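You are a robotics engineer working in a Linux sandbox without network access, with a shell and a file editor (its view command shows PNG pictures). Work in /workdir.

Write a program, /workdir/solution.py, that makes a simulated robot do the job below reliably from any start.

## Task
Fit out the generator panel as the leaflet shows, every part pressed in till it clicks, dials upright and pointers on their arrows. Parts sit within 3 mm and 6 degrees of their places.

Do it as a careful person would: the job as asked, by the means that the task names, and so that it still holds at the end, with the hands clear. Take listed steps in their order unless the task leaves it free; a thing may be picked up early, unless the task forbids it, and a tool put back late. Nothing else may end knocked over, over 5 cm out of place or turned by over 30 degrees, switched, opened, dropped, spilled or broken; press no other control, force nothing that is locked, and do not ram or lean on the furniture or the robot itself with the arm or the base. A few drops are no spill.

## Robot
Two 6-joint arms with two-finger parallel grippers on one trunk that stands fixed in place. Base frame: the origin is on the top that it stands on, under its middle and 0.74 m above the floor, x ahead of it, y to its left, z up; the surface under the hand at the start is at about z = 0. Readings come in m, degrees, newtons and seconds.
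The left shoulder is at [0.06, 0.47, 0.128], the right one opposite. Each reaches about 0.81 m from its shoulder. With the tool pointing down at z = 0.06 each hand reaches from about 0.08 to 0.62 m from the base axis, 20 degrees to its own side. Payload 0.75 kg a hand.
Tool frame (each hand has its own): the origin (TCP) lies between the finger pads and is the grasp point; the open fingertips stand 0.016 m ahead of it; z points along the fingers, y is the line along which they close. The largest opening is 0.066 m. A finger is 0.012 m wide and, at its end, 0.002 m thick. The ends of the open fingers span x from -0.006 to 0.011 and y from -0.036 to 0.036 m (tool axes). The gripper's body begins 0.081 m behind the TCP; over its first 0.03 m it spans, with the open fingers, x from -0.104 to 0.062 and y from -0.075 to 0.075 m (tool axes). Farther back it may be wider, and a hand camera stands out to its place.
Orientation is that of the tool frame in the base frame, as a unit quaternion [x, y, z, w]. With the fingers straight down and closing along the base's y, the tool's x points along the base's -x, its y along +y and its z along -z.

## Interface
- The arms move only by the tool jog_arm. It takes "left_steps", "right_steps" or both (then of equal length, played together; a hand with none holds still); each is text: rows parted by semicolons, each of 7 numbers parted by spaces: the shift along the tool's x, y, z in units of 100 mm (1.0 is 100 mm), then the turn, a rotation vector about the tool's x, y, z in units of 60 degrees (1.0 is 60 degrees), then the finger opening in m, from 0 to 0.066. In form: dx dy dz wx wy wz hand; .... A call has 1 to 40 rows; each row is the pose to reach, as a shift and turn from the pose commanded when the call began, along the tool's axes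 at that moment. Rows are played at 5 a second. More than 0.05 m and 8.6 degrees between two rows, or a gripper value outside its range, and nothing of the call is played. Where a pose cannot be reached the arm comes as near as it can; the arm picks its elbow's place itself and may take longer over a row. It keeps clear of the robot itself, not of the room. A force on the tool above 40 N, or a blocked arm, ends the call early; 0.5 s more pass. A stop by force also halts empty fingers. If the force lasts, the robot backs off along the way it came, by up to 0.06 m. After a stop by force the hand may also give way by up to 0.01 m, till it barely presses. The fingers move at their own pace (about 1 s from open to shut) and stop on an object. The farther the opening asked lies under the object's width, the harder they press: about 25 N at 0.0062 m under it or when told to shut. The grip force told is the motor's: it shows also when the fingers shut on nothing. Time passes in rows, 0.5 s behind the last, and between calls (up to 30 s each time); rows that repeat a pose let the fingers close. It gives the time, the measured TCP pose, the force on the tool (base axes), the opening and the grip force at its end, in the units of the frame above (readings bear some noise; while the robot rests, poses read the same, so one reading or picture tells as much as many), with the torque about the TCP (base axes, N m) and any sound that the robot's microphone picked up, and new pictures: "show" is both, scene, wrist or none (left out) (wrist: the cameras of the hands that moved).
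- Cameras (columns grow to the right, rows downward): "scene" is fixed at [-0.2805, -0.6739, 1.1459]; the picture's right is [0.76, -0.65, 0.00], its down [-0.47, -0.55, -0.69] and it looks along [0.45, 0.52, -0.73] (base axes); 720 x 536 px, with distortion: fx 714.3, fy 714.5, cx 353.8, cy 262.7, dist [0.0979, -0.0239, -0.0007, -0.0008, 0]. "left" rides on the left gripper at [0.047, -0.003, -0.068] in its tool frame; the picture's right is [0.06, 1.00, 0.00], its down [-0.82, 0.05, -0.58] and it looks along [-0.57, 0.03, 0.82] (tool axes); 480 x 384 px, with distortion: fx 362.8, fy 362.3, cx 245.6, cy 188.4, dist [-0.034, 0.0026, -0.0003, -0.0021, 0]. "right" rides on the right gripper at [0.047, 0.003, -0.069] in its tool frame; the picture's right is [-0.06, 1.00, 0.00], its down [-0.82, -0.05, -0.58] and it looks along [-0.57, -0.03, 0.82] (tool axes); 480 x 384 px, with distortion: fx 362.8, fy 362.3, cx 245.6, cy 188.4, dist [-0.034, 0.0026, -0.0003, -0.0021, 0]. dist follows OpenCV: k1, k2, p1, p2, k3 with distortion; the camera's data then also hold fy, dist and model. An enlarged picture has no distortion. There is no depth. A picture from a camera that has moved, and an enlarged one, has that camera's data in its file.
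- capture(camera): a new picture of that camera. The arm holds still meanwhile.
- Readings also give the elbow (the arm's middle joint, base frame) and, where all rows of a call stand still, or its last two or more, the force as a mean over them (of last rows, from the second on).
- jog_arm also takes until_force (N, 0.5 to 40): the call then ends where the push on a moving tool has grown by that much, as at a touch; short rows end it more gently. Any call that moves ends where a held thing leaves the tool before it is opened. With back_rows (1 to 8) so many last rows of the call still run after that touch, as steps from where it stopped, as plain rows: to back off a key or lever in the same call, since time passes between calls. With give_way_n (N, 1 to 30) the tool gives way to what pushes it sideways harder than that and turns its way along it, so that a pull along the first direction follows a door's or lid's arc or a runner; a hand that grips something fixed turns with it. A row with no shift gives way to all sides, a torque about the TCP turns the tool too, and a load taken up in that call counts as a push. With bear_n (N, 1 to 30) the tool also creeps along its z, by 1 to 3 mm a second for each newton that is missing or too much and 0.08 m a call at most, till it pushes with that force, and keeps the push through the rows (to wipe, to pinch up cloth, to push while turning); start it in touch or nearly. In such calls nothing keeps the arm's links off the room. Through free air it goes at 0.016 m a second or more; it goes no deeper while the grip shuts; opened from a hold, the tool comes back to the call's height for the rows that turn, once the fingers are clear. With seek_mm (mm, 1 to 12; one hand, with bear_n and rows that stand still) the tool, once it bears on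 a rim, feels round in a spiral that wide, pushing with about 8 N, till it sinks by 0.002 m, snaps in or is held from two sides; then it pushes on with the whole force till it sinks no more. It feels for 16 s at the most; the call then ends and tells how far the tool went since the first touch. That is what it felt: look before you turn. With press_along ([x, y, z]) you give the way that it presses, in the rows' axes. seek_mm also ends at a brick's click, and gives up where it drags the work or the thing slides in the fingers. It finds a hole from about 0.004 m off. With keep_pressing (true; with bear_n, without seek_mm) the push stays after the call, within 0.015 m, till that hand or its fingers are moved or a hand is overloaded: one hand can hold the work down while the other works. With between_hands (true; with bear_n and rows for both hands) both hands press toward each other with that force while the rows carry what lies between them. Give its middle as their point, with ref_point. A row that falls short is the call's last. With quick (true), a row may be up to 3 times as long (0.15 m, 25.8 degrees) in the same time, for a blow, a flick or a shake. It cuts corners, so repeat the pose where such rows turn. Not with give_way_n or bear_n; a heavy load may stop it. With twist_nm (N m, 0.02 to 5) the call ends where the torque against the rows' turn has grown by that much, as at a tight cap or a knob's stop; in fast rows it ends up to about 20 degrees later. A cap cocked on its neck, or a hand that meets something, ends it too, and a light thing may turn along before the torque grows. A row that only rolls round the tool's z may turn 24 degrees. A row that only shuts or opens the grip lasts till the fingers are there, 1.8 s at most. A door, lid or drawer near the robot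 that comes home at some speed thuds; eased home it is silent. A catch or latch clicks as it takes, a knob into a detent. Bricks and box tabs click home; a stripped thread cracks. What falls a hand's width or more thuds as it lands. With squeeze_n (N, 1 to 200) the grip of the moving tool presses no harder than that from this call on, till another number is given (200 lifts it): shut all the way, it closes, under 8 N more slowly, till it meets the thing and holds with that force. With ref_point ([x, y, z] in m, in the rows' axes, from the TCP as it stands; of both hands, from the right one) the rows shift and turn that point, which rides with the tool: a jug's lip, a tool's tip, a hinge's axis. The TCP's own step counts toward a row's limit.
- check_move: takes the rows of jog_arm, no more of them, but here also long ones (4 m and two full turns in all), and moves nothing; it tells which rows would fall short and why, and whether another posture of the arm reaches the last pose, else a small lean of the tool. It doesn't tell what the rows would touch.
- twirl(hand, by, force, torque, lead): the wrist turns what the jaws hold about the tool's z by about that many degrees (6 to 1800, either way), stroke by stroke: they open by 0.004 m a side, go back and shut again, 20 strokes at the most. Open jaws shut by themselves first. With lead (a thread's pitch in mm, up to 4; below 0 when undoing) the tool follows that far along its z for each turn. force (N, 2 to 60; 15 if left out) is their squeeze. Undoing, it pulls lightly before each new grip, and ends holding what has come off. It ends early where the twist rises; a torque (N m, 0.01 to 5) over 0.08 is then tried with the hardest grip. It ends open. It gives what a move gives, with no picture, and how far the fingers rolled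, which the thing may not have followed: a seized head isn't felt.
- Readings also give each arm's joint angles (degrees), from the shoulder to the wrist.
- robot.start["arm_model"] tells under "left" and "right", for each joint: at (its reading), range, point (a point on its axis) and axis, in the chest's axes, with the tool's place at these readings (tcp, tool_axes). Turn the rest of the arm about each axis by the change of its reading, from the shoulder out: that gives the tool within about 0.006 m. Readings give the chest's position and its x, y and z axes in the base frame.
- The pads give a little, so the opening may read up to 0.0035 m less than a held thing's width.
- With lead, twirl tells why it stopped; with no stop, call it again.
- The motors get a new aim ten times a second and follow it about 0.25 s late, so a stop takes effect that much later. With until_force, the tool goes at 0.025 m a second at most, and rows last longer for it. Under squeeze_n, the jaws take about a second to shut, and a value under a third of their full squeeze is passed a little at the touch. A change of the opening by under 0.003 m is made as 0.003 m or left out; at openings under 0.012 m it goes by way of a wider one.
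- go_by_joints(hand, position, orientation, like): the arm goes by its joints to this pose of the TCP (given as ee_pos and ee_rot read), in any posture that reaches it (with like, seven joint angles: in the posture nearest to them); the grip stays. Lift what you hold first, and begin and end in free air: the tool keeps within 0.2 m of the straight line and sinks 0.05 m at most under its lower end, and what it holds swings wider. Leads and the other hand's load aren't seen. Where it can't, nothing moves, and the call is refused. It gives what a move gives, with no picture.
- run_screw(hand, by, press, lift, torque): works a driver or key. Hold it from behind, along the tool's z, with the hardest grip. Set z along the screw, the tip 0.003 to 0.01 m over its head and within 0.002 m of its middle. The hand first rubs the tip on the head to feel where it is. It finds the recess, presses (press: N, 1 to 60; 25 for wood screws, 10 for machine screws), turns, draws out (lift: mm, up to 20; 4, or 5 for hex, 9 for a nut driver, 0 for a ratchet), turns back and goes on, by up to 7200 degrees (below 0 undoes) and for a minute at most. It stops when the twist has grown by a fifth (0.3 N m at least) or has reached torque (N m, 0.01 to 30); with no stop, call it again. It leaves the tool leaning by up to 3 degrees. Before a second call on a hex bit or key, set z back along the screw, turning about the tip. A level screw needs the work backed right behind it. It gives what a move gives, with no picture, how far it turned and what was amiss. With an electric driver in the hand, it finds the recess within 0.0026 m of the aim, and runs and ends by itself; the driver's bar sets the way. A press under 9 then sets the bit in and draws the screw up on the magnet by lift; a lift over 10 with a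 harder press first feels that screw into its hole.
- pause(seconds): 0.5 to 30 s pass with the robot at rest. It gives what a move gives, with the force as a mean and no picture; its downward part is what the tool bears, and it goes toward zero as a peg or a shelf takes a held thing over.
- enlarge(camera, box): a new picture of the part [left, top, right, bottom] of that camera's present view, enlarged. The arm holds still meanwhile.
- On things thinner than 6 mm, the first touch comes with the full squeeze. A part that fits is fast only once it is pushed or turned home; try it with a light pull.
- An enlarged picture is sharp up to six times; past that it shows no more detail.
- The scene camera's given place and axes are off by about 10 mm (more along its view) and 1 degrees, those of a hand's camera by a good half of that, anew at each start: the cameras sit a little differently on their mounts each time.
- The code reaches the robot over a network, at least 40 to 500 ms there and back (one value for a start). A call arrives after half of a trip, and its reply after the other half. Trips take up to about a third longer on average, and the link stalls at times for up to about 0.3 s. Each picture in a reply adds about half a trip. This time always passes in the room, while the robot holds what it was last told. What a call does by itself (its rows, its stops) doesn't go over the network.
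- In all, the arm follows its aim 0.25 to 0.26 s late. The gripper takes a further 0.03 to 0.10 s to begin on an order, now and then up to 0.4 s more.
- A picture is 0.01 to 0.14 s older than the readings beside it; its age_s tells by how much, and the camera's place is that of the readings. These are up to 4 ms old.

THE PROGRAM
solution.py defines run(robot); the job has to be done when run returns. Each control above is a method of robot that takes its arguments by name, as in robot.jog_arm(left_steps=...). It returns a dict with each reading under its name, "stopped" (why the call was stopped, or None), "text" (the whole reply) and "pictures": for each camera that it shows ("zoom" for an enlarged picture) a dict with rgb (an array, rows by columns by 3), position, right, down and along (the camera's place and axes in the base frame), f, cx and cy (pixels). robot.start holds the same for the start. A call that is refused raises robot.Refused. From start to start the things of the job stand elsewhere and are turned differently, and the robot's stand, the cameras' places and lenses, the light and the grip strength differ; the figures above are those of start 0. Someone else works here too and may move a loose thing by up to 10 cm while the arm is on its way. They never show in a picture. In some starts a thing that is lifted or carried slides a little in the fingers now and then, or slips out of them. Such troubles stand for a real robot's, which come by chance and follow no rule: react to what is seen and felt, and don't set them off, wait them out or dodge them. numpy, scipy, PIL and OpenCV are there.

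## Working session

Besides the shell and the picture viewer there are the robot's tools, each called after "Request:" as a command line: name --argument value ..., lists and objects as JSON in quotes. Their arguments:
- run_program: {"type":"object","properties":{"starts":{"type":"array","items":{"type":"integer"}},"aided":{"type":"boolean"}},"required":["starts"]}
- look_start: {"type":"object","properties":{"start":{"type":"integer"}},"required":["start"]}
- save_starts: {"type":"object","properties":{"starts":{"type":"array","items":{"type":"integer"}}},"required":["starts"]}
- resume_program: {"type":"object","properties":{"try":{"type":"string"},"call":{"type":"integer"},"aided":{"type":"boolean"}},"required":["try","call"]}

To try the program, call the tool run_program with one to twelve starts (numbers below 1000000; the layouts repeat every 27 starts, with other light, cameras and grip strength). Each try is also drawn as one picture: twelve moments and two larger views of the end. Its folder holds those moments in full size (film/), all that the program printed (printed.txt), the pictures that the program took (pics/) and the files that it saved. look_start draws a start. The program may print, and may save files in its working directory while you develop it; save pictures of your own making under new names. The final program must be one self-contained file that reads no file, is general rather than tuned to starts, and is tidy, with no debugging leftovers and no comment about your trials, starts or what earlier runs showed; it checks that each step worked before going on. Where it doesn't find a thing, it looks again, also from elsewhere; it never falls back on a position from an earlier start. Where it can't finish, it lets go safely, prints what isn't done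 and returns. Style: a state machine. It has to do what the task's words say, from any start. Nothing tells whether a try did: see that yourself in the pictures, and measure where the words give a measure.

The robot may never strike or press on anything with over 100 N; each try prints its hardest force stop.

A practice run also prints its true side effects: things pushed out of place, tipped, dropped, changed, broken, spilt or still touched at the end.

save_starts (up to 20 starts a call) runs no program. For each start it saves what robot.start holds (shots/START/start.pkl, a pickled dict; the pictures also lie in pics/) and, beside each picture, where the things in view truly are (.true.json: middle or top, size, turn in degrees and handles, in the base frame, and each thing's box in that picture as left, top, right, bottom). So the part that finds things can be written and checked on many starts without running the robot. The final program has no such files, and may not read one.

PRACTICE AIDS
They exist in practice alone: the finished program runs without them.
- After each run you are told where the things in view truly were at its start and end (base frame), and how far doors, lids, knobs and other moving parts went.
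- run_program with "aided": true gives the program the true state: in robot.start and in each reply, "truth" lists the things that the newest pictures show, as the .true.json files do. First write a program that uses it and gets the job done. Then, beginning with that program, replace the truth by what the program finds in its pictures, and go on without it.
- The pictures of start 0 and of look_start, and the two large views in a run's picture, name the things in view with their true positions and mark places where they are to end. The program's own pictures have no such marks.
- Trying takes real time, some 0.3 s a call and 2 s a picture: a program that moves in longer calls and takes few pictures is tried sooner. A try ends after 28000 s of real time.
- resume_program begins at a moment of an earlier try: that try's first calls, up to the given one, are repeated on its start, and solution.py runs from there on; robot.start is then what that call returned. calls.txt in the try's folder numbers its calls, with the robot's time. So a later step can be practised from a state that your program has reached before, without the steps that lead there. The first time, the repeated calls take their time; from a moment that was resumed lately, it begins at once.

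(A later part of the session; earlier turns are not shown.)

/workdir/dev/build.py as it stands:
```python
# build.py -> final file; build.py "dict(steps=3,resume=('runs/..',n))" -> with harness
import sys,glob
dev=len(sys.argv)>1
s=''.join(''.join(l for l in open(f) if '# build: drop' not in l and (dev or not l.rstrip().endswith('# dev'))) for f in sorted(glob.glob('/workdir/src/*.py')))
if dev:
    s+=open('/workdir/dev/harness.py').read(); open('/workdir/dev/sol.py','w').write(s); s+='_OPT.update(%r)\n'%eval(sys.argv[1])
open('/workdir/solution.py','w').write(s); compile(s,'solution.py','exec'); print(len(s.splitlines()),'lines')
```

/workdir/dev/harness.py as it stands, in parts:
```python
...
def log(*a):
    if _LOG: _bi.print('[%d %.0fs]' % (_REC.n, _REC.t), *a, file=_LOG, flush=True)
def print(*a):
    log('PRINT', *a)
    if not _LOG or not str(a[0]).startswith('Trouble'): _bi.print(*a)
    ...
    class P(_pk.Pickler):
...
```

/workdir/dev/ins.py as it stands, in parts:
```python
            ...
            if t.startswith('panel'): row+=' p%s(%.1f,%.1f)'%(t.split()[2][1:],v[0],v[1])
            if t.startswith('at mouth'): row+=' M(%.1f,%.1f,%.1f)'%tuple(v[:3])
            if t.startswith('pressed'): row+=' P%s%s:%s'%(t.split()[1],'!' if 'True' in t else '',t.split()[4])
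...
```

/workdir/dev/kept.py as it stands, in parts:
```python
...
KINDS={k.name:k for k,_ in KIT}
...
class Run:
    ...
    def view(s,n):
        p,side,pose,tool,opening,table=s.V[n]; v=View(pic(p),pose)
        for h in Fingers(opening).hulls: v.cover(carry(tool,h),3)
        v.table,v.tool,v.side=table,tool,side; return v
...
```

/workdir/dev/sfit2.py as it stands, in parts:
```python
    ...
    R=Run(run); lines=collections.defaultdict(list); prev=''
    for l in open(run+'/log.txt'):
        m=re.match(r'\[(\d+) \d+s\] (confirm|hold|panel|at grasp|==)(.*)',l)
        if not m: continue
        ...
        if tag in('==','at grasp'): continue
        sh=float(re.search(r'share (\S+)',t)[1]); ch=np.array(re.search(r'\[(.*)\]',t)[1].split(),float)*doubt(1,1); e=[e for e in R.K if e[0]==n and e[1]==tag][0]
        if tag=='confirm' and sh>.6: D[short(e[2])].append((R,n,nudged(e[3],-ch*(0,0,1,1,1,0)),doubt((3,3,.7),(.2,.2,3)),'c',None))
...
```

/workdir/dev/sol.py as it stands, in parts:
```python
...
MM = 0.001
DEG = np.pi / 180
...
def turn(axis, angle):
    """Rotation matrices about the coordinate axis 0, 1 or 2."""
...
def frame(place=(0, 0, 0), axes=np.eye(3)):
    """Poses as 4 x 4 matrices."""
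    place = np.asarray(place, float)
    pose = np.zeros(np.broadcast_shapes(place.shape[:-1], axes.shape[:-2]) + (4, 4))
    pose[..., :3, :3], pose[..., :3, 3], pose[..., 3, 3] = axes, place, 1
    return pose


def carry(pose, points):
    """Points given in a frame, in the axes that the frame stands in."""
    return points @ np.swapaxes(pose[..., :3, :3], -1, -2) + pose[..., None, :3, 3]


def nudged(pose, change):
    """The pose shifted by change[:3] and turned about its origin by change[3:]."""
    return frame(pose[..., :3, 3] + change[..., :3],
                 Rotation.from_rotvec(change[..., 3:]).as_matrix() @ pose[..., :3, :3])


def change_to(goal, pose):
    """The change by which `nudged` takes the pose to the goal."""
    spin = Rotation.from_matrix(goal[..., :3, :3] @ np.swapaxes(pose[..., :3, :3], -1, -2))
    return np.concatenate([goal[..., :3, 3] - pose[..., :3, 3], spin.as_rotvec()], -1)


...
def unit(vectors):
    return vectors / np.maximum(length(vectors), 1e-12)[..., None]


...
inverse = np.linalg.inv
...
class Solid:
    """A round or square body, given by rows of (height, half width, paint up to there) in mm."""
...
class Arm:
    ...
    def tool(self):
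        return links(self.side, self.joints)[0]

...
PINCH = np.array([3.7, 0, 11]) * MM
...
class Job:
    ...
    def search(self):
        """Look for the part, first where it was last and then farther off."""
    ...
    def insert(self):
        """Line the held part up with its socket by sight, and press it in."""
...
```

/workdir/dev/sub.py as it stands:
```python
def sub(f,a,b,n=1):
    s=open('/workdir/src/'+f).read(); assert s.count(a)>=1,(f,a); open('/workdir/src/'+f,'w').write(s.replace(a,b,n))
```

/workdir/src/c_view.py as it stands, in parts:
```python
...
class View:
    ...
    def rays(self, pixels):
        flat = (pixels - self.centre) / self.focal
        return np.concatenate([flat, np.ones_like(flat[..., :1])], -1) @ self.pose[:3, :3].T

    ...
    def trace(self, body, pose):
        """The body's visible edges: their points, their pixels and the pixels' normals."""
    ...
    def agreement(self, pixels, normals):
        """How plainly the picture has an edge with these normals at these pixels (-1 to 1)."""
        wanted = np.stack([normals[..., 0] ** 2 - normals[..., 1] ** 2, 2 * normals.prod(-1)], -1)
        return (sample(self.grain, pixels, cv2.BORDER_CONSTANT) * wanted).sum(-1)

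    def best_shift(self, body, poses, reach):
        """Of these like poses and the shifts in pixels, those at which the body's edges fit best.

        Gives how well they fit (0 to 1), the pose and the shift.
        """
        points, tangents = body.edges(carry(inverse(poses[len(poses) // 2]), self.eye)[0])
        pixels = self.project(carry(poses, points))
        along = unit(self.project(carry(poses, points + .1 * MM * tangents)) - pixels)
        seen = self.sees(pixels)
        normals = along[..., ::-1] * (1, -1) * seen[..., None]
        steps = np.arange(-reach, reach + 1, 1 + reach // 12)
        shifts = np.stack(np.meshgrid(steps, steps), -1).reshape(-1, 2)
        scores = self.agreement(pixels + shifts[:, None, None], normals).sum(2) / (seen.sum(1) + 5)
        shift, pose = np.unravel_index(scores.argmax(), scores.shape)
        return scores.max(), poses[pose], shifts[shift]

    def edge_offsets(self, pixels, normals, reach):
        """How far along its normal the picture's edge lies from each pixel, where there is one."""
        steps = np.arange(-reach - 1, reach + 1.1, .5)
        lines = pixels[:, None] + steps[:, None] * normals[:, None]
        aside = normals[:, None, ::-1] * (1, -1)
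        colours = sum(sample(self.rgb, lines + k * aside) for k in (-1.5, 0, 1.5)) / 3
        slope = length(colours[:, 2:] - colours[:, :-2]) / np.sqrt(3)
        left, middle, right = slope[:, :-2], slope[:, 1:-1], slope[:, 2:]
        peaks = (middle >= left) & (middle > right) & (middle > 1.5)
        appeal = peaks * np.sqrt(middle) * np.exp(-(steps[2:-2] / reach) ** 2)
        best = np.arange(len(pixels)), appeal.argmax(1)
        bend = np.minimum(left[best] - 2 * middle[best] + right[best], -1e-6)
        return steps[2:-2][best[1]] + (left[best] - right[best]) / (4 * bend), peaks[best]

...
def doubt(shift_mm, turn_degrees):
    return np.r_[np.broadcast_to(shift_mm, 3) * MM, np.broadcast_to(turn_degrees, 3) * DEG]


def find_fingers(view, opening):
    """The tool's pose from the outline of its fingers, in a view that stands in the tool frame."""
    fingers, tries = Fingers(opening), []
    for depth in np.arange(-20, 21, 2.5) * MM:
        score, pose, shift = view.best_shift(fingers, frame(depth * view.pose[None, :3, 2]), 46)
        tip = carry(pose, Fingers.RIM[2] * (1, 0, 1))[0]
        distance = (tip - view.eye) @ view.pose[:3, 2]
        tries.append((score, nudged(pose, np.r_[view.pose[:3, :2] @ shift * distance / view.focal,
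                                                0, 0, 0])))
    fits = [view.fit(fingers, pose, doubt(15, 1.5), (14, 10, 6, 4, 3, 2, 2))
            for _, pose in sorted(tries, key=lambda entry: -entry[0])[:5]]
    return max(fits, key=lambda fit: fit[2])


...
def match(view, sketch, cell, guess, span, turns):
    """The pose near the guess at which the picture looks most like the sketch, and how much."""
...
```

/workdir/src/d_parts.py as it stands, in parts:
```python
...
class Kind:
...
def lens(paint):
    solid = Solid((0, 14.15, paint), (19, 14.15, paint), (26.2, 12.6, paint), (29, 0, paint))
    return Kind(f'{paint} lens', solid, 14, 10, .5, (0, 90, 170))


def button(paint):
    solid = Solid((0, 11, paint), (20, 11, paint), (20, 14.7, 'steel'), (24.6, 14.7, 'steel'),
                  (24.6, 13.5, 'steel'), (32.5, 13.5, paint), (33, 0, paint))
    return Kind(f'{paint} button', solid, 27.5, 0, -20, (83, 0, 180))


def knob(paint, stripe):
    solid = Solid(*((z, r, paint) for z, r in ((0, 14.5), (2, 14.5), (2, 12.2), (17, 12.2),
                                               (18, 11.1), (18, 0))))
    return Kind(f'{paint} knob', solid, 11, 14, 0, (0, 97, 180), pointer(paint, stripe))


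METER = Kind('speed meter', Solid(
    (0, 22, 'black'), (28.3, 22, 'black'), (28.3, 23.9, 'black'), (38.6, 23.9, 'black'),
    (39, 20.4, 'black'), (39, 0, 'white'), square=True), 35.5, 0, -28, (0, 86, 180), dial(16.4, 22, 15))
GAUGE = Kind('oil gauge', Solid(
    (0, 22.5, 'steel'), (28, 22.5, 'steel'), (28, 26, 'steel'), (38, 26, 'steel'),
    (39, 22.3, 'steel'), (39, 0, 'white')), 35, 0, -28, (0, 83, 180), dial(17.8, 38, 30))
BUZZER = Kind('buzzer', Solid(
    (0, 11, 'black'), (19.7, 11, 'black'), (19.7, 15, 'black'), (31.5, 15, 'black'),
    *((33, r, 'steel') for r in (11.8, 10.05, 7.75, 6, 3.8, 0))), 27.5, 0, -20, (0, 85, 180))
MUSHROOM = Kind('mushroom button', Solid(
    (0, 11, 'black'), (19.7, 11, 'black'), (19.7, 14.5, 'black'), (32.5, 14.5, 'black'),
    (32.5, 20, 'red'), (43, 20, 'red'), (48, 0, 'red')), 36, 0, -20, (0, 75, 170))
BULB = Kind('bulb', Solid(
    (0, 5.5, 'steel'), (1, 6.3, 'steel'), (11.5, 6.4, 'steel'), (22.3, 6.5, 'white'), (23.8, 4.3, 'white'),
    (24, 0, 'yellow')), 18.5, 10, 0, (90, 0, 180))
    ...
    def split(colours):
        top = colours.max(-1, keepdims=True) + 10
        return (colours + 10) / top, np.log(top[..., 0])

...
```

```bash
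cd /workdir && python3 - <<'E'
import sys; sys.path.insert(0,'dev')
from sub import sub
sub('d_parts.py','''    solid = Solid((0, 14.15, paint), (19, 14.15, paint), (26.2, 12.6, paint), (29, 0, paint))''','''    solid = Solid((0, 14.1, paint), (18.5, 14.1, paint), (26.2, 12.5, paint), (29, 0, paint))''')
sub('d_parts.py','''    solid = Solid((0, 11, paint), (20, 11, paint), (20, 14.7, 'steel'), (24.6, 14.7, 'steel'),
                  (24.6, 13.5, 'steel'), (32.5, 13.5, paint), (33, 0, paint))''','''    solid = Solid((0, 10.85, paint), (19.7, 10.85, paint), (19.7, 14.5, 'steel'), (24.2, 14.5, 'steel'),
                  (24.2, 13.5, 'steel'), (32.1, 13.5, paint), (33, 0, paint))''')
sub('d_parts.py','''((0, 14.5), (2, 14.5), (2, 12.2), (17, 12.2),
                                               (18, 11.1), (18, 0))''','''((0, 14.5), (1.5, 14.5), (1.5, 12.1), (16.9, 12.1),
                                               (18.2, 11.1), (18.2, 0))''')
sub('d_parts.py','''    (0, 22, 'black'), (28.3, 22, 'black'), (28.3, 23.9, 'black'), (38.6, 23.9, 'black'),
    (39, 20.4, 'black'), (39, 0, 'white')''','''    (0, 21.9, 'black'), (28.3, 21.9, 'black'), (28.3, 23.8, 'black'), (38.5, 23.8, 'black'),
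    (39.3, 20.6, 'black'), (39.3, 0, 'white')''')
sub('d_parts.py','''    (0, 22.5, 'steel'), (28, 22.5, 'steel'), (28, 26, 'steel'), (38, 26, 'steel'),
    (39, 22.3, 'steel'), (39, 0, 'white')''','''    (0, 22.6, 'steel'), (27.7, 22.6, 'steel'), (27.7, 26, 'steel'), (38.2, 26, 'steel'),
    (39.1, 22.2, 'steel'), (39.1, 0, 'white')''')
sub('d_parts.py','''(19.7, 11, 'black'), (19.7, 15, 'black'), (31.5, 15, 'black'),
    *((33, r, 'steel') for r in (11.8, 10.05, 7.75, 6, 3.8, 0)))''','''(19.4, 11, 'black'), (19.4, 15, 'black'), (31.5, 15, 'black'),
    *((33.2, r, 'steel') for r in (11.8, 9.95, 7.75, 5.9, 3.7, 0)))''')
sub('d_parts.py','''    (0, 11, 'black'), (19.7, 11, 'black'), (19.7, 14.5, 'black'), (32.5, 14.5, 'black'),
    (32.5, 20, 'red'), (43, 20, 'red')''','''    (0, 10.9, 'black'), (19.9, 10.9, 'black'), (19.9, 14.4, 'black'), (32.7, 14.4, 'black'),
    (32.7, 19.9, 'red'), (42.8, 19.9, 'red')''')
sub('d_parts.py','''(11.5, 6.4, 'steel'), (22.3, 6.5, 'white'), (23.8, 4.3, 'white')''','''(11.75, 6.5, 'steel'), (22.25, 6.5, 'white'), (23.65, 4.1, 'white')''')
sub('c_view.py','''def find_fingers(''','''class Imprint:
    """The edges that a held part shows just after the grip; they tell if it slides later on."""

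    def __init__(self, view, solid, pose):
        points, pixels, normals = view.trace(solid, pose)
        offsets, found = view.edge_offsets(pixels, normals, 2)
        pixels = pixels + offsets[:, None] * normals
        found &= view.agreement(pixels, normals) > .3
        points = view.eye + view.rays(pixels) * ((points - view.eye) @ view.pose[:3, 2:3])
        along = normals[:, ::-1] * (1, -1) @ view.pose[:3, :2].T
        self.marks = carry(inverse(pose), points[found]), along[found] @ pose[:3, :3]

    def edges(self, _eye):
        return self.marks

    def follow(self, view, tool, hold, pivot):
        """The part's pose in the tool frame now, and the share of the edges that bear it out."""
        def fit(start):
            pose, _, share = view.fit(self, start, doubt((1, .5, 1), (.5, 1.5, .5)), (3, 2, 2), tool[:3, :3])
            return inverse(tool) @ pose, share

        fits = [fit(tool @ hold)]
        if fits[0][1] < .8:
            toward = unit(carry(tool, pivot)[0] - view.eye)
            slides = frame(np.arange(-9, 10, 3)[:, None] * MM * toward)
            for angle in np.arange(-28, 29, 4) * DEG:
                poses = slides @ tool @ frame(pivot, turn(1, angle)) @ frame(-pivot) @ hold
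                _, pose, shift = view.best_shift(self, poses, (4, 44))
                fits.append(fit(view.shifted(pose, carry(tool, pivot)[0], shift)))
        return max(fits, key=lambda entry: entry[1] + .15 * (entry is fits[0]))


def find_fingers(''')
sub('c_view.py','''        steps = np.arange(-reach, reach + 1, 1 + reach // 12)
        shifts = np.stack(np.meshgrid(steps, steps), -1).reshape(-1, 2)
''','''        steps = [np.arange(-far, far + 1, 1 + np.min(reach) // 12) for far in np.broadcast_to(reach, 2)]
        shifts = np.stack(np.meshgrid(*steps), -1).reshape(-1, 2)
''')
sub('c_view.py','''    def edge_offsets(''','''    def shifted(self, pose, point, shift):
        """The pose moved across the view so that its point shows so many pixels farther on."""
        return frame(self.pose[:3, :2] @ shift * ((point - self.eye) @ self.pose[:3, 2]) / self.focal) @ pose

    def edge_offsets(''')
sub('c_view.py','''        distance = (tip - view.eye) @ view.pose[:3, 2]
        tries.append((score, nudged(pose, np.r_[view.pose[:3, :2] @ shift * distance / view.focal,
                                                0, 0, 0])))
''','''        tries.append((score, view.shifted(pose, tip, shift)))
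''')
E
python3 dev/build.py "dict()"; cat > dev/t_hold.py <<'E'
from kept import *; import re,time
for run in sys.argv[1:]:
    R=Run(run); prev=''; row=''; pressed=False
    for l in open(run+'/log.txt'):
        m=re.match(r'\[(\d+) \d+s\] (hold|at grasp|pressed|at mouth)(.*)',l)
        if not m: continue
        n,tag,t=int(m[1]),m[2],m[3]; first=prev=='at grasp'; prev=tag
        if tag in('pressed','at mouth'): pressed=True
        if tag!='hold': continue
        ch=np.array(re.search(r'\[(.*)\]',t)[1].split(),float)*doubt(1,1); e=[e for e in R.K if e[0]==n and e[1]==tag][0]; v=R.view(n); tool=v.tool; k=KINDS[e[2]]
        if first:
            if row and odd: print(row)
            h0=nudged(inverse(tool)@e[3],-ch); P=tool@h0; sh=v.best_shift(k.solid,P[None],(4,10))[2]
            pose,_,s=v.fit(k.solid,v.shifted(P,carry(tool,PINCH)[0],sh),doubt((1.5,1,1),(.5,.5,1)),(3,3,2,2),tool[:3,:3],prior=P); im=Imprint(v,k.solid,pose); hold=inverse(tool)@pose
            c=change_to(hold,h0)/doubt(1,1); row='%s %d %s n%d s%.2f(%.1f,%.1f,%.0f):'%(run[-7:],n,k.name,len(im.marks[0]),s,c[0],c[2],c[4]); odd=s<.55 or abs(c[[0,2]]).max()>2; pressed=False; N=globals().get('N',0)+1
        else:
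            h,s=im.follow(v,tool,hold,PINCH); c=change_to(h,hold)/doubt(1,1); hold=h
            row+=' %s%d:%.2f(%.1f,%.1f,%.0f)'%('P'*pressed,n,s,c[0],c[2],c[4]); odd|=not pressed and (s<.7 or abs(c[[0,2]]).max()>.7)
print(N,'grasps')
E
timeout 560 python3 dev/t_hold.py runs/027_start{0,3,10,14,22}
```

```text
2017 lines
_start0 152 oil gauge n91 s0.41(1.2,-0.1,1): 154:0.89(0.1,-0.1,0) 157:0.89(0.0,-0.0,0)
_start3 268 mushroom button n40 s0.39(2.0,1.6,0): 270:0.90(0.8,6.9,-0) 273:0.90(0.1,-0.6,-0)
_start3 911 blue button n45 s0.68(2.4,1.2,0): 914:0.75(0.1,0.0,-0)
_start3 933 blue button n57 s0.84(-1.1,-0.3,0): 935:0.93(0.9,2.6,0) 938:0.93(0.1,-0.1,0)
start10 1018 green button n54 s0.78(-0.1,0.3,0): 1021:0.80(2.8,1.8,7)
start10 1040 green button n52 s0.83(-0.0,-0.8,-0): 1043:0.94(-0.2,0.8,0) 1046:0.94(0.1,-0.0,0)
start14 1588 blue button n55 s0.86(0.6,-0.7,-0): 1590:0.98(0.1,-0.2,0) 1595:0.96(0.1,-0.8,-0)
start14 1613 blue button n54 s0.83(0.6,-1.8,-0): 1615:0.91(-0.2,0.8,0) 1619:0.93(-0.2,0.3,-0)
start22 453 bulb n5 s0.28(0.8,-0.1,0): 455:0.00(0.0,0.0,-0)
start22 1163 bulb n3 s0.28(1.5,0.7,-0): 1165:0.00(0.0,-0.0,0)
start22 1396 bulb n18 s0.58(-1.5,-0.3,0): 1399:1.00(0.8,-1.1,-0)
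start22 1419 bulb n28 s0.53(-1.7,0.2,0): 1422:0.93(0.8,0.6,1)
154 grasps
```

```bash
cd /workdir; ls; wc -l src/*.py
```

```text
dev
pics
runs
shots
solution.py
src
start0
v
  137 src/a_geometry.py
  191 src/b_shapes.py
  220 src/c_view.py
  324 src/d_parts.py
  155 src/e_room.py
  195 src/f_arm.py
  151 src/g_plan.py
  169 src/h_scene.py
  398 src/i_job.py
 1940 total
```

```bash
cd /workdir; cat src/a_geometry.py src/b_shapes.py
```

```text
"""Fits out the generator panel with two arms, guided by the cameras.

Lengths are in metres and angles in radians, unless a table says millimetres.
"""
import collections
import functools
import itertools

import cv2
import numpy as np
from scipy.optimize import least_squares, linear_sum_assignment
from scipy.spatial.transform import Rotation

MM = 0.001
DEG = np.pi / 180
UP = np.array([0, 0, 1.])


class Trouble(Exception):
    """A step did not work; the message tells what was seen or felt."""


# ------------------------------------------------------------------ geometry

def turn(axis, angle):
    """Rotation matrices about the coordinate axis 0, 1 or 2."""
    angle = np.asarray(angle, float)
    i, j = (axis + 1) % 3, (axis + 2) % 3
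    matrix = np.zeros(angle.shape + (3, 3))
    matrix[..., axis, axis] = 1
    matrix[..., i, i] = matrix[..., j, j] = np.cos(angle)
    matrix[..., j, i] = np.sin(angle)
    matrix[..., i, j] = -np.sin(angle)
    return matrix


def frame(place=(0, 0, 0), axes=np.eye(3)):
    """Poses as 4 x 4 matrices."""
    place = np.asarray(place, float)
    pose = np.zeros(np.broadcast_shapes(place.shape[:-1], axes.shape[:-2]) + (4, 4))
    pose[..., :3, :3], pose[..., :3, 3], pose[..., 3, 3] = axes, place, 1
    return pose


def carry(pose, points):
    """Points given in a frame, in the axes that the frame stands in."""
    return points @ np.swapaxes(pose[..., :3, :3], -1, -2) + pose[..., None, :3, 3]


def nudged(pose, change):
    """The pose shifted by change[:3] and turned about its origin by change[3:]."""
    return frame(pose[..., :3, 3] + change[..., :3],
                 Rotation.from_rotvec(change[..., 3:]).as_matrix() @ pose[..., :3, :3])


def change_to(goal, pose):
    """The change by which `nudged` takes the pose to the goal."""
    spin = Rotation.from_matrix(goal[..., :3, :3] @ np.swapaxes(pose[..., :3, :3], -1, -2))
    return np.concatenate([goal[..., :3, 3] - pose[..., :3, 3], spin.as_rotvec()], -1)


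def raised(pose, height):
    return frame((0, 0, height)) @ pose


def swing(start, goal):
    """The least turn, as a rotation vector, that takes one direction to the other."""
    normal = np.cross(start, goal)
    return unit(normal) * np.arctan2(length(normal), start @ goal)


def length(vectors):
    return np.linalg.norm(vectors, axis=-1)


def unit(vectors):
    return vectors / np.maximum(length(vectors), 1e-12)[..., None]


def bearing(vector):
    return np.arctan2(vector[..., 1], vector[..., 0])


def wrapped(angle):
    return (angle + np.pi) % (2 * np.pi) - np.pi


def circle(count):
    angles = (np.arange(count) + .5) * 2 * np.pi / count
    return np.c_[np.cos(angles), np.sin(angles), np.zeros(count)]


inverse = np.linalg.inv


# ---------------------------------------------------------------- kinematics

SHOULDER = {'left': np.array([.06, .47, .128]), 'right': np.array([.06, -.47, .128])}
UPPER_ARM, FOREARM, HAND = np.array([.05955, 0, .3]), .3, .1998
LOWEST = np.array([-165, -95, 17, -125, 12, -166]) * DEG
HIGHEST = np.array([165, 67, 172, 125, 121, 166]) * DEG
INWARD = {'left': -1, 'right': 1}
WAIST_IN, WAIST_OUT = 75 * DEG, 62 * DEG


def tool_axes(heading, lean=0.):
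    """Fingers down, camera looking toward the heading; a lean turns the camera downward."""
    return turn(2, heading) @ turn(1, np.pi + np.asarray(lean))


def links(side, joints):
    """The tool's pose, the elbow and the wrist at these joint angles."""
    waist, shoulder, bend, roll, pitch, twist = np.moveaxis(joints, -1, 0)
    upper = turn(2, waist) @ turn(1, shoulder)
    fore = upper @ turn(1, bend)
    hand = fore @ turn(2, roll) @ turn(1, pitch) @ turn(2, twist)
    elbow = SHOULDER[side] + upper @ UPPER_ARM
    wrist = elbow + FOREARM * fore[..., 2]
    return frame(wrist + HAND * hand[..., 2], hand), elbow, wrist


def joints_for(side, tool):
    """Joint angles for tool poses, and the angle by which they keep within their limits."""
    reach = tool[..., :3, 3] - HAND * tool[..., :3, 2] - SHOULDER[side]
    upper, crook = length(UPPER_ARM), np.arctan2(UPPER_ARM[0], UPPER_ARM[2])
    cosine = (length(reach) ** 2 - upper ** 2 - FOREARM ** 2) / (2 * upper * FOREARM)
    fold = np.arccos(np.clip(cosine, -1, 1))
    slope = (np.arctan2(length(reach[..., :2]), reach[..., 2])
             - np.arctan2(FOREARM * np.sin(fold), upper + FOREARM * np.cos(fold)))
    waist = bearing(reach)
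    hand = turn(1, -slope - fold) @ turn(2, -waist) @ tool[..., :3, :3]
    joints = np.stack([waist, slope - crook, fold + crook, bearing(hand[..., 2]),
                       np.arccos(np.clip(hand[..., 2, 2], -1, 1)),
                       np.arctan2(hand[..., 2, 1], -hand[..., 2, 0])], -1)
    inward = INWARD[side] * waist
    return joints, np.minimum.reduce([np.minimum(joints - LOWEST, HIGHEST - joints).min(-1),
                                      WAIST_IN - inward, WAIST_OUT + inward])
from a_geometry import *  # build: drop


# -------------------------------------------------------------------- shapes

# Typical colours on a table that shows as PAINTS['table'].
PAINTS = {'table': (95, 105, 112), 'panel': (128, 158, 148), 'hole': (60, 72, 68),
          'black': (45, 47, 50), 'grey': (108, 110, 115), 'steel': (120, 124, 128),
          'white': (186, 186, 181), 'red': (148, 46, 45), 'orange': (178, 94, 43),
          'yellow': (165, 135, 38), 'green': (40, 110, 57), 'blue': (38, 69, 138)}
PAINT_NUMBER = {paint: number for number, paint in enumerate(PAINTS)}

# Directions spread evenly over all sides.
RISES = np.linspace(-1, 1, 400)
OUTLOOKS = (turn(2, 2.39996 * np.arange(400)) @ turn(1, np.arccos(RISES)))[..., 2]


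class Solid:
    """A round or square body, given by rows of (height, half width, paint up to there) in mm."""

    def __init__(self, *profile, square=False):
        self.z = np.array([0] + [row[0] for row in profile]) * MM
        self.r = np.array([0] + [row[1] for row in profile]) * MM
        self.paints = [row[2] for row in profile]
        self.square, self.height, self.radius = square, self.z.max(), self.r.max()
        rings = [self.ring(z, r) for z, r in zip(self.z, self.r) if r > 0]
        self.rims = tuple(np.vstack(column) for column in zip(*rings))
        self.skin = tuple(np.concatenate(column) for column in zip(*self.patches()))

    def ring(self, z, r, spacing=2.5 * MM):
        """Points round the body at one height, and the way the ring runs at each."""
        out = circle(4 * int(np.clip(1.6 * r / spacing, 3, 14)))
        along = out @ turn(2, -np.pi / 2)
        if self.square:
            out = out / np.abs(out).max(1, keepdims=True)
            along = np.trunc(along / np.abs(along).max(1, keepdims=True))
        return out * r + (0, 0, z), along

    def patches(self):
        """Points on the surface, their normals (as long as their areas) and their paints."""
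        for z0, z1, r0, r1, paint in zip(self.z, self.z[1:], self.r, self.r[1:], self.paints):
            slant = np.hypot(z1 - z0, r1 - r0)
            count = 1 + int(slant / (5 * MM))
            for share in (np.arange(count) + .5) / count:
                r = r0 + share * (r1 - r0)
                points, along = self.ring(z0 + share * (z1 - z0), r, 5 * MM)
                normals = along @ turn(2, np.pi / 2) * (z1 - z0) + (0, 0, r0 - r1)
                girth = r * (8 if self.square else 2 * np.pi)
                yield (points, normals * girth / count / len(points),
                       np.full(len(points), PAINT_NUMBER[paint]))

    def contains(self, points):
        across = np.abs(points[..., :2]).max(-1) if self.square else length(points[..., :2])
        return across < np.interp(points[..., 2], self.z, self.r, left=0, right=0) - .2 * MM

    def hides(self, points, eye):
        steps = np.geomspace(.8 * MM, 90 * MM, 26)[:, None]
        return self.contains(points[:, None] + steps * unit(eye - points)[:, None]).any(1)

    def areas(self):
        """The area that each patch of the skin shows toward each outlook."""
        points, normals, _ = self.skin
        return np.array([np.maximum(normals @ way, 0) * ~self.hides(points, way) for way in OUTLOOKS],
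                        np.float32)

    def edges(self, eye):
        """Points and directions of the rims and flanks that show from the eye."""
        points, tangents = [self.rims[0]], [self.rims[1]]
        for z0, z1, r0, r1 in zip(self.z, self.z[1:], self.r, self.r[1:]):
            count = int((z1 - z0) / (2.5 * MM))
            grazing = (r0 + (r1 - r0) * (eye[2] - z0) / max(z1 - z0, 1e-6)) / length(eye[:2])
            if count == 0 or abs(grazing) >= 1 and not self.square:
                continue
            outs = (circle(4) * np.sqrt(2) if self.square else
                    turn(2, bearing(eye) + np.array([-1, 1]) * np.arccos(grazing))[..., 0])
            for out in outs:
                foot, run = out * r0 + (0, 0, z0), out * (r1 - r0) + (0, 0, z1 - z0)
                points.append(foot + (np.arange(count)[:, None] + .5) / count * run)
                tangents.append(np.tile(unit(run), (count, 1)))
        points, tangents = np.vstack(points), np.vstack(tangents)
        shown = ~self.hides(points, eye)
        return points[shown], tangents[shown]


def strokes(corners, spacing):
    """Points along a line through the corners, and its direction at each."""
    points, tangents = [], []
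    for start, end in zip(corners, corners[1:]):
        count = max(2, int(length(end - start) / spacing))
        points.append(start + (np.arange(count)[:, None] + 1) / (count + 1) * (end - start))
        tangents.append(np.tile(unit(end - start), (count, 1)))
    return np.vstack(points), np.vstack(tangents)


class Fingers:
    """The outline of the two fingers as the hand's own camera sees it, in the tool frame."""

    RIM = np.array([[13.2, 11.34, -6.1], [8.82, 1.42, 15.93], [8.73, 0, 15.93],
                    [-1.22, 0, 16.01], [-17.97, 4.72, -29.86]]) * MM
    ROOT = np.array([[30, 34, -40], [30, 6, -40], [-22, 6, -42], [-22, 34, -42]]) * MM

    def __init__(self, opening):
        def pair(points):
            return [(points + (0, opening / 2, 0)) * (1, side, 1) for side in (-1, 1)]
        self.rims, self.hulls = pair(self.RIM), pair(np.vstack([self.RIM, self.ROOT]))

    def edges(self, _eye):
        return tuple(map(np.vstack, zip(*(strokes(rim, 1.2 * MM) for rim in self.rims))))


# --------------------------------------------------------------------- panel

PANEL_TOP = 52 * MM
PANEL_HALF = np.array([158.9, 103.3]) * MM
COLUMNS = (-127.5, -72.5, -17.5, 37.5)
HOLDER = Solid((0, 10.35, 'black'), (10, 10.35, 'black'), (10, 7.2, 'black'), (10, 0, 'black'))
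SHAFT = Solid((0, 3, 'steel'), (14, 3, 'steel'), (14, 0, 'steel'))
HOLES = ([(-117.5, 61, 22.75, True), (-41.5, 61, 23.3, False), (30.5, 61, 11.75, False),
          (112.5, 61, 11.75, False)] + [(x, -65, 11.75, False) for x in COLUMNS])
YELLOW_RING = (112.5, 61, 28.8, False)
SHAFTS = ((112.5, -7), (112.5, -67))
ARROW = np.array([(0, 16.25, 0), (2.9, 22, 0), (-2.9, 22, 0), (0, 16.25, 0)]) * MM


class Panel:
    """The panel with what stands on it. Its frame lies in the middle of its top face."""

    def __init__(self):
        self.pose, self.fitted = None, []
        self.standing = [(HOLDER, frame((x * MM, -5 * MM, 0))) for x in COLUMNS]
        self.standing += [(SHAFT, frame((x * MM, y * MM, 0))) for x, y in SHAFTS]
        corners = np.array([[1, 1], [-1, 1], [-1, -1], [1, -1], [1, 1]]) * PANEL_HALF
        self.corners = np.c_[corners + (0, 1.3 * MM), np.zeros(5)]
        lines = [strokes(self.corners, 16 * MM)]
        lines += [strokes(ARROW + (x * MM, y * MM, 0), 2 * MM) for x, y in SHAFTS]
        self.rims = []
        for x, y, half, square in HOLES + [YELLOW_RING]:
            points, tangents = Solid((0, half, 'hole'), square=square).rims
            self.rims.append(points + (x * MM, y * MM, 0))
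            lines.append((self.rims[-1], tangents))
        self.flat = tuple(map(np.vstack, zip(*lines)))

    def edges(self, eye):
        points, tangents = [self.flat[0]], [self.flat[1]]
        for solid, pose in self.standing:
            own, along = solid.edges(carry(inverse(pose), eye)[0])
            own = carry(pose, own)
            above = (own[:, 2] > MM) | (solid is HOLDER)
            points.append(own[above])
            tangents.append(along[above] @ pose[:3, :3].T)
        points, tangents = np.vstack(points), np.vstack(tangents)
        shown = np.ones(len(points), bool)
        for solid, pose in self.standing:
            near = length(points - pose[:3, 3]) < solid.radius + 60 * MM
            back = inverse(pose)
            shown[near] &= ~solid.hides(carry(back, points[near]), carry(back, eye)[0])
        return points[shown], tangents[shown]

    def fit(self, solid, pose):
        """Add a part, in the place of whatever it covers."""
        self.fitted.append((solid, pose))
        self.standing = [(other, at) for other, at in self.standing if other.radius > solid.radius
                         or length((at - pose)[:2, 3]) > MM] + [(solid, pose)]

    def box(self):
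        """The corners of the panel's top and foot, in the base frame."""
        corners = carry(self.pose, self.corners)
        return np.vstack([corners, corners * (1, 1, 0)])

    def bodies(self):
        """The points round each thing that stands on the panel, in the base frame."""
        return [carry(self.pose @ pose, solid.rims[0][solid.rims[0][:, 2] >= -pose[2, 3] - MM])
                for solid, pose in self.standing]

    def covers(self, points, margin=0.):
        """Whether these points lie over or under the panel."""
        local = (points - self.pose[:3, 3]) @ self.pose[:3, :2]
        return (np.abs(local) < PANEL_HALF + margin).all(-1)

    def sketch(self, places):
        """The colours that the panel and the table round it roughly have at these places."""
        colours = np.full(places.shape, PAINTS['table'], np.float32)
        colours[(np.abs(places[..., :2]) < PANEL_HALF).all(-1)] = PAINTS['panel']
        marks = [(YELLOW_RING, 'yellow')] + [(hole, 'hole') for hole in HOLES]
        for (x, y, half, square), paint in marks:
            away = np.abs(places[..., :2] / MM - (x, y))
            colours[(away.max(-1) if square else length(away)) < half] = PAINTS[paint]
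        for solid, pose in self.standing:
            colours[length(places[..., :2] - pose[:2, 3]) < solid.radius] = PAINTS[solid.paints[-1]]
        return colours
```

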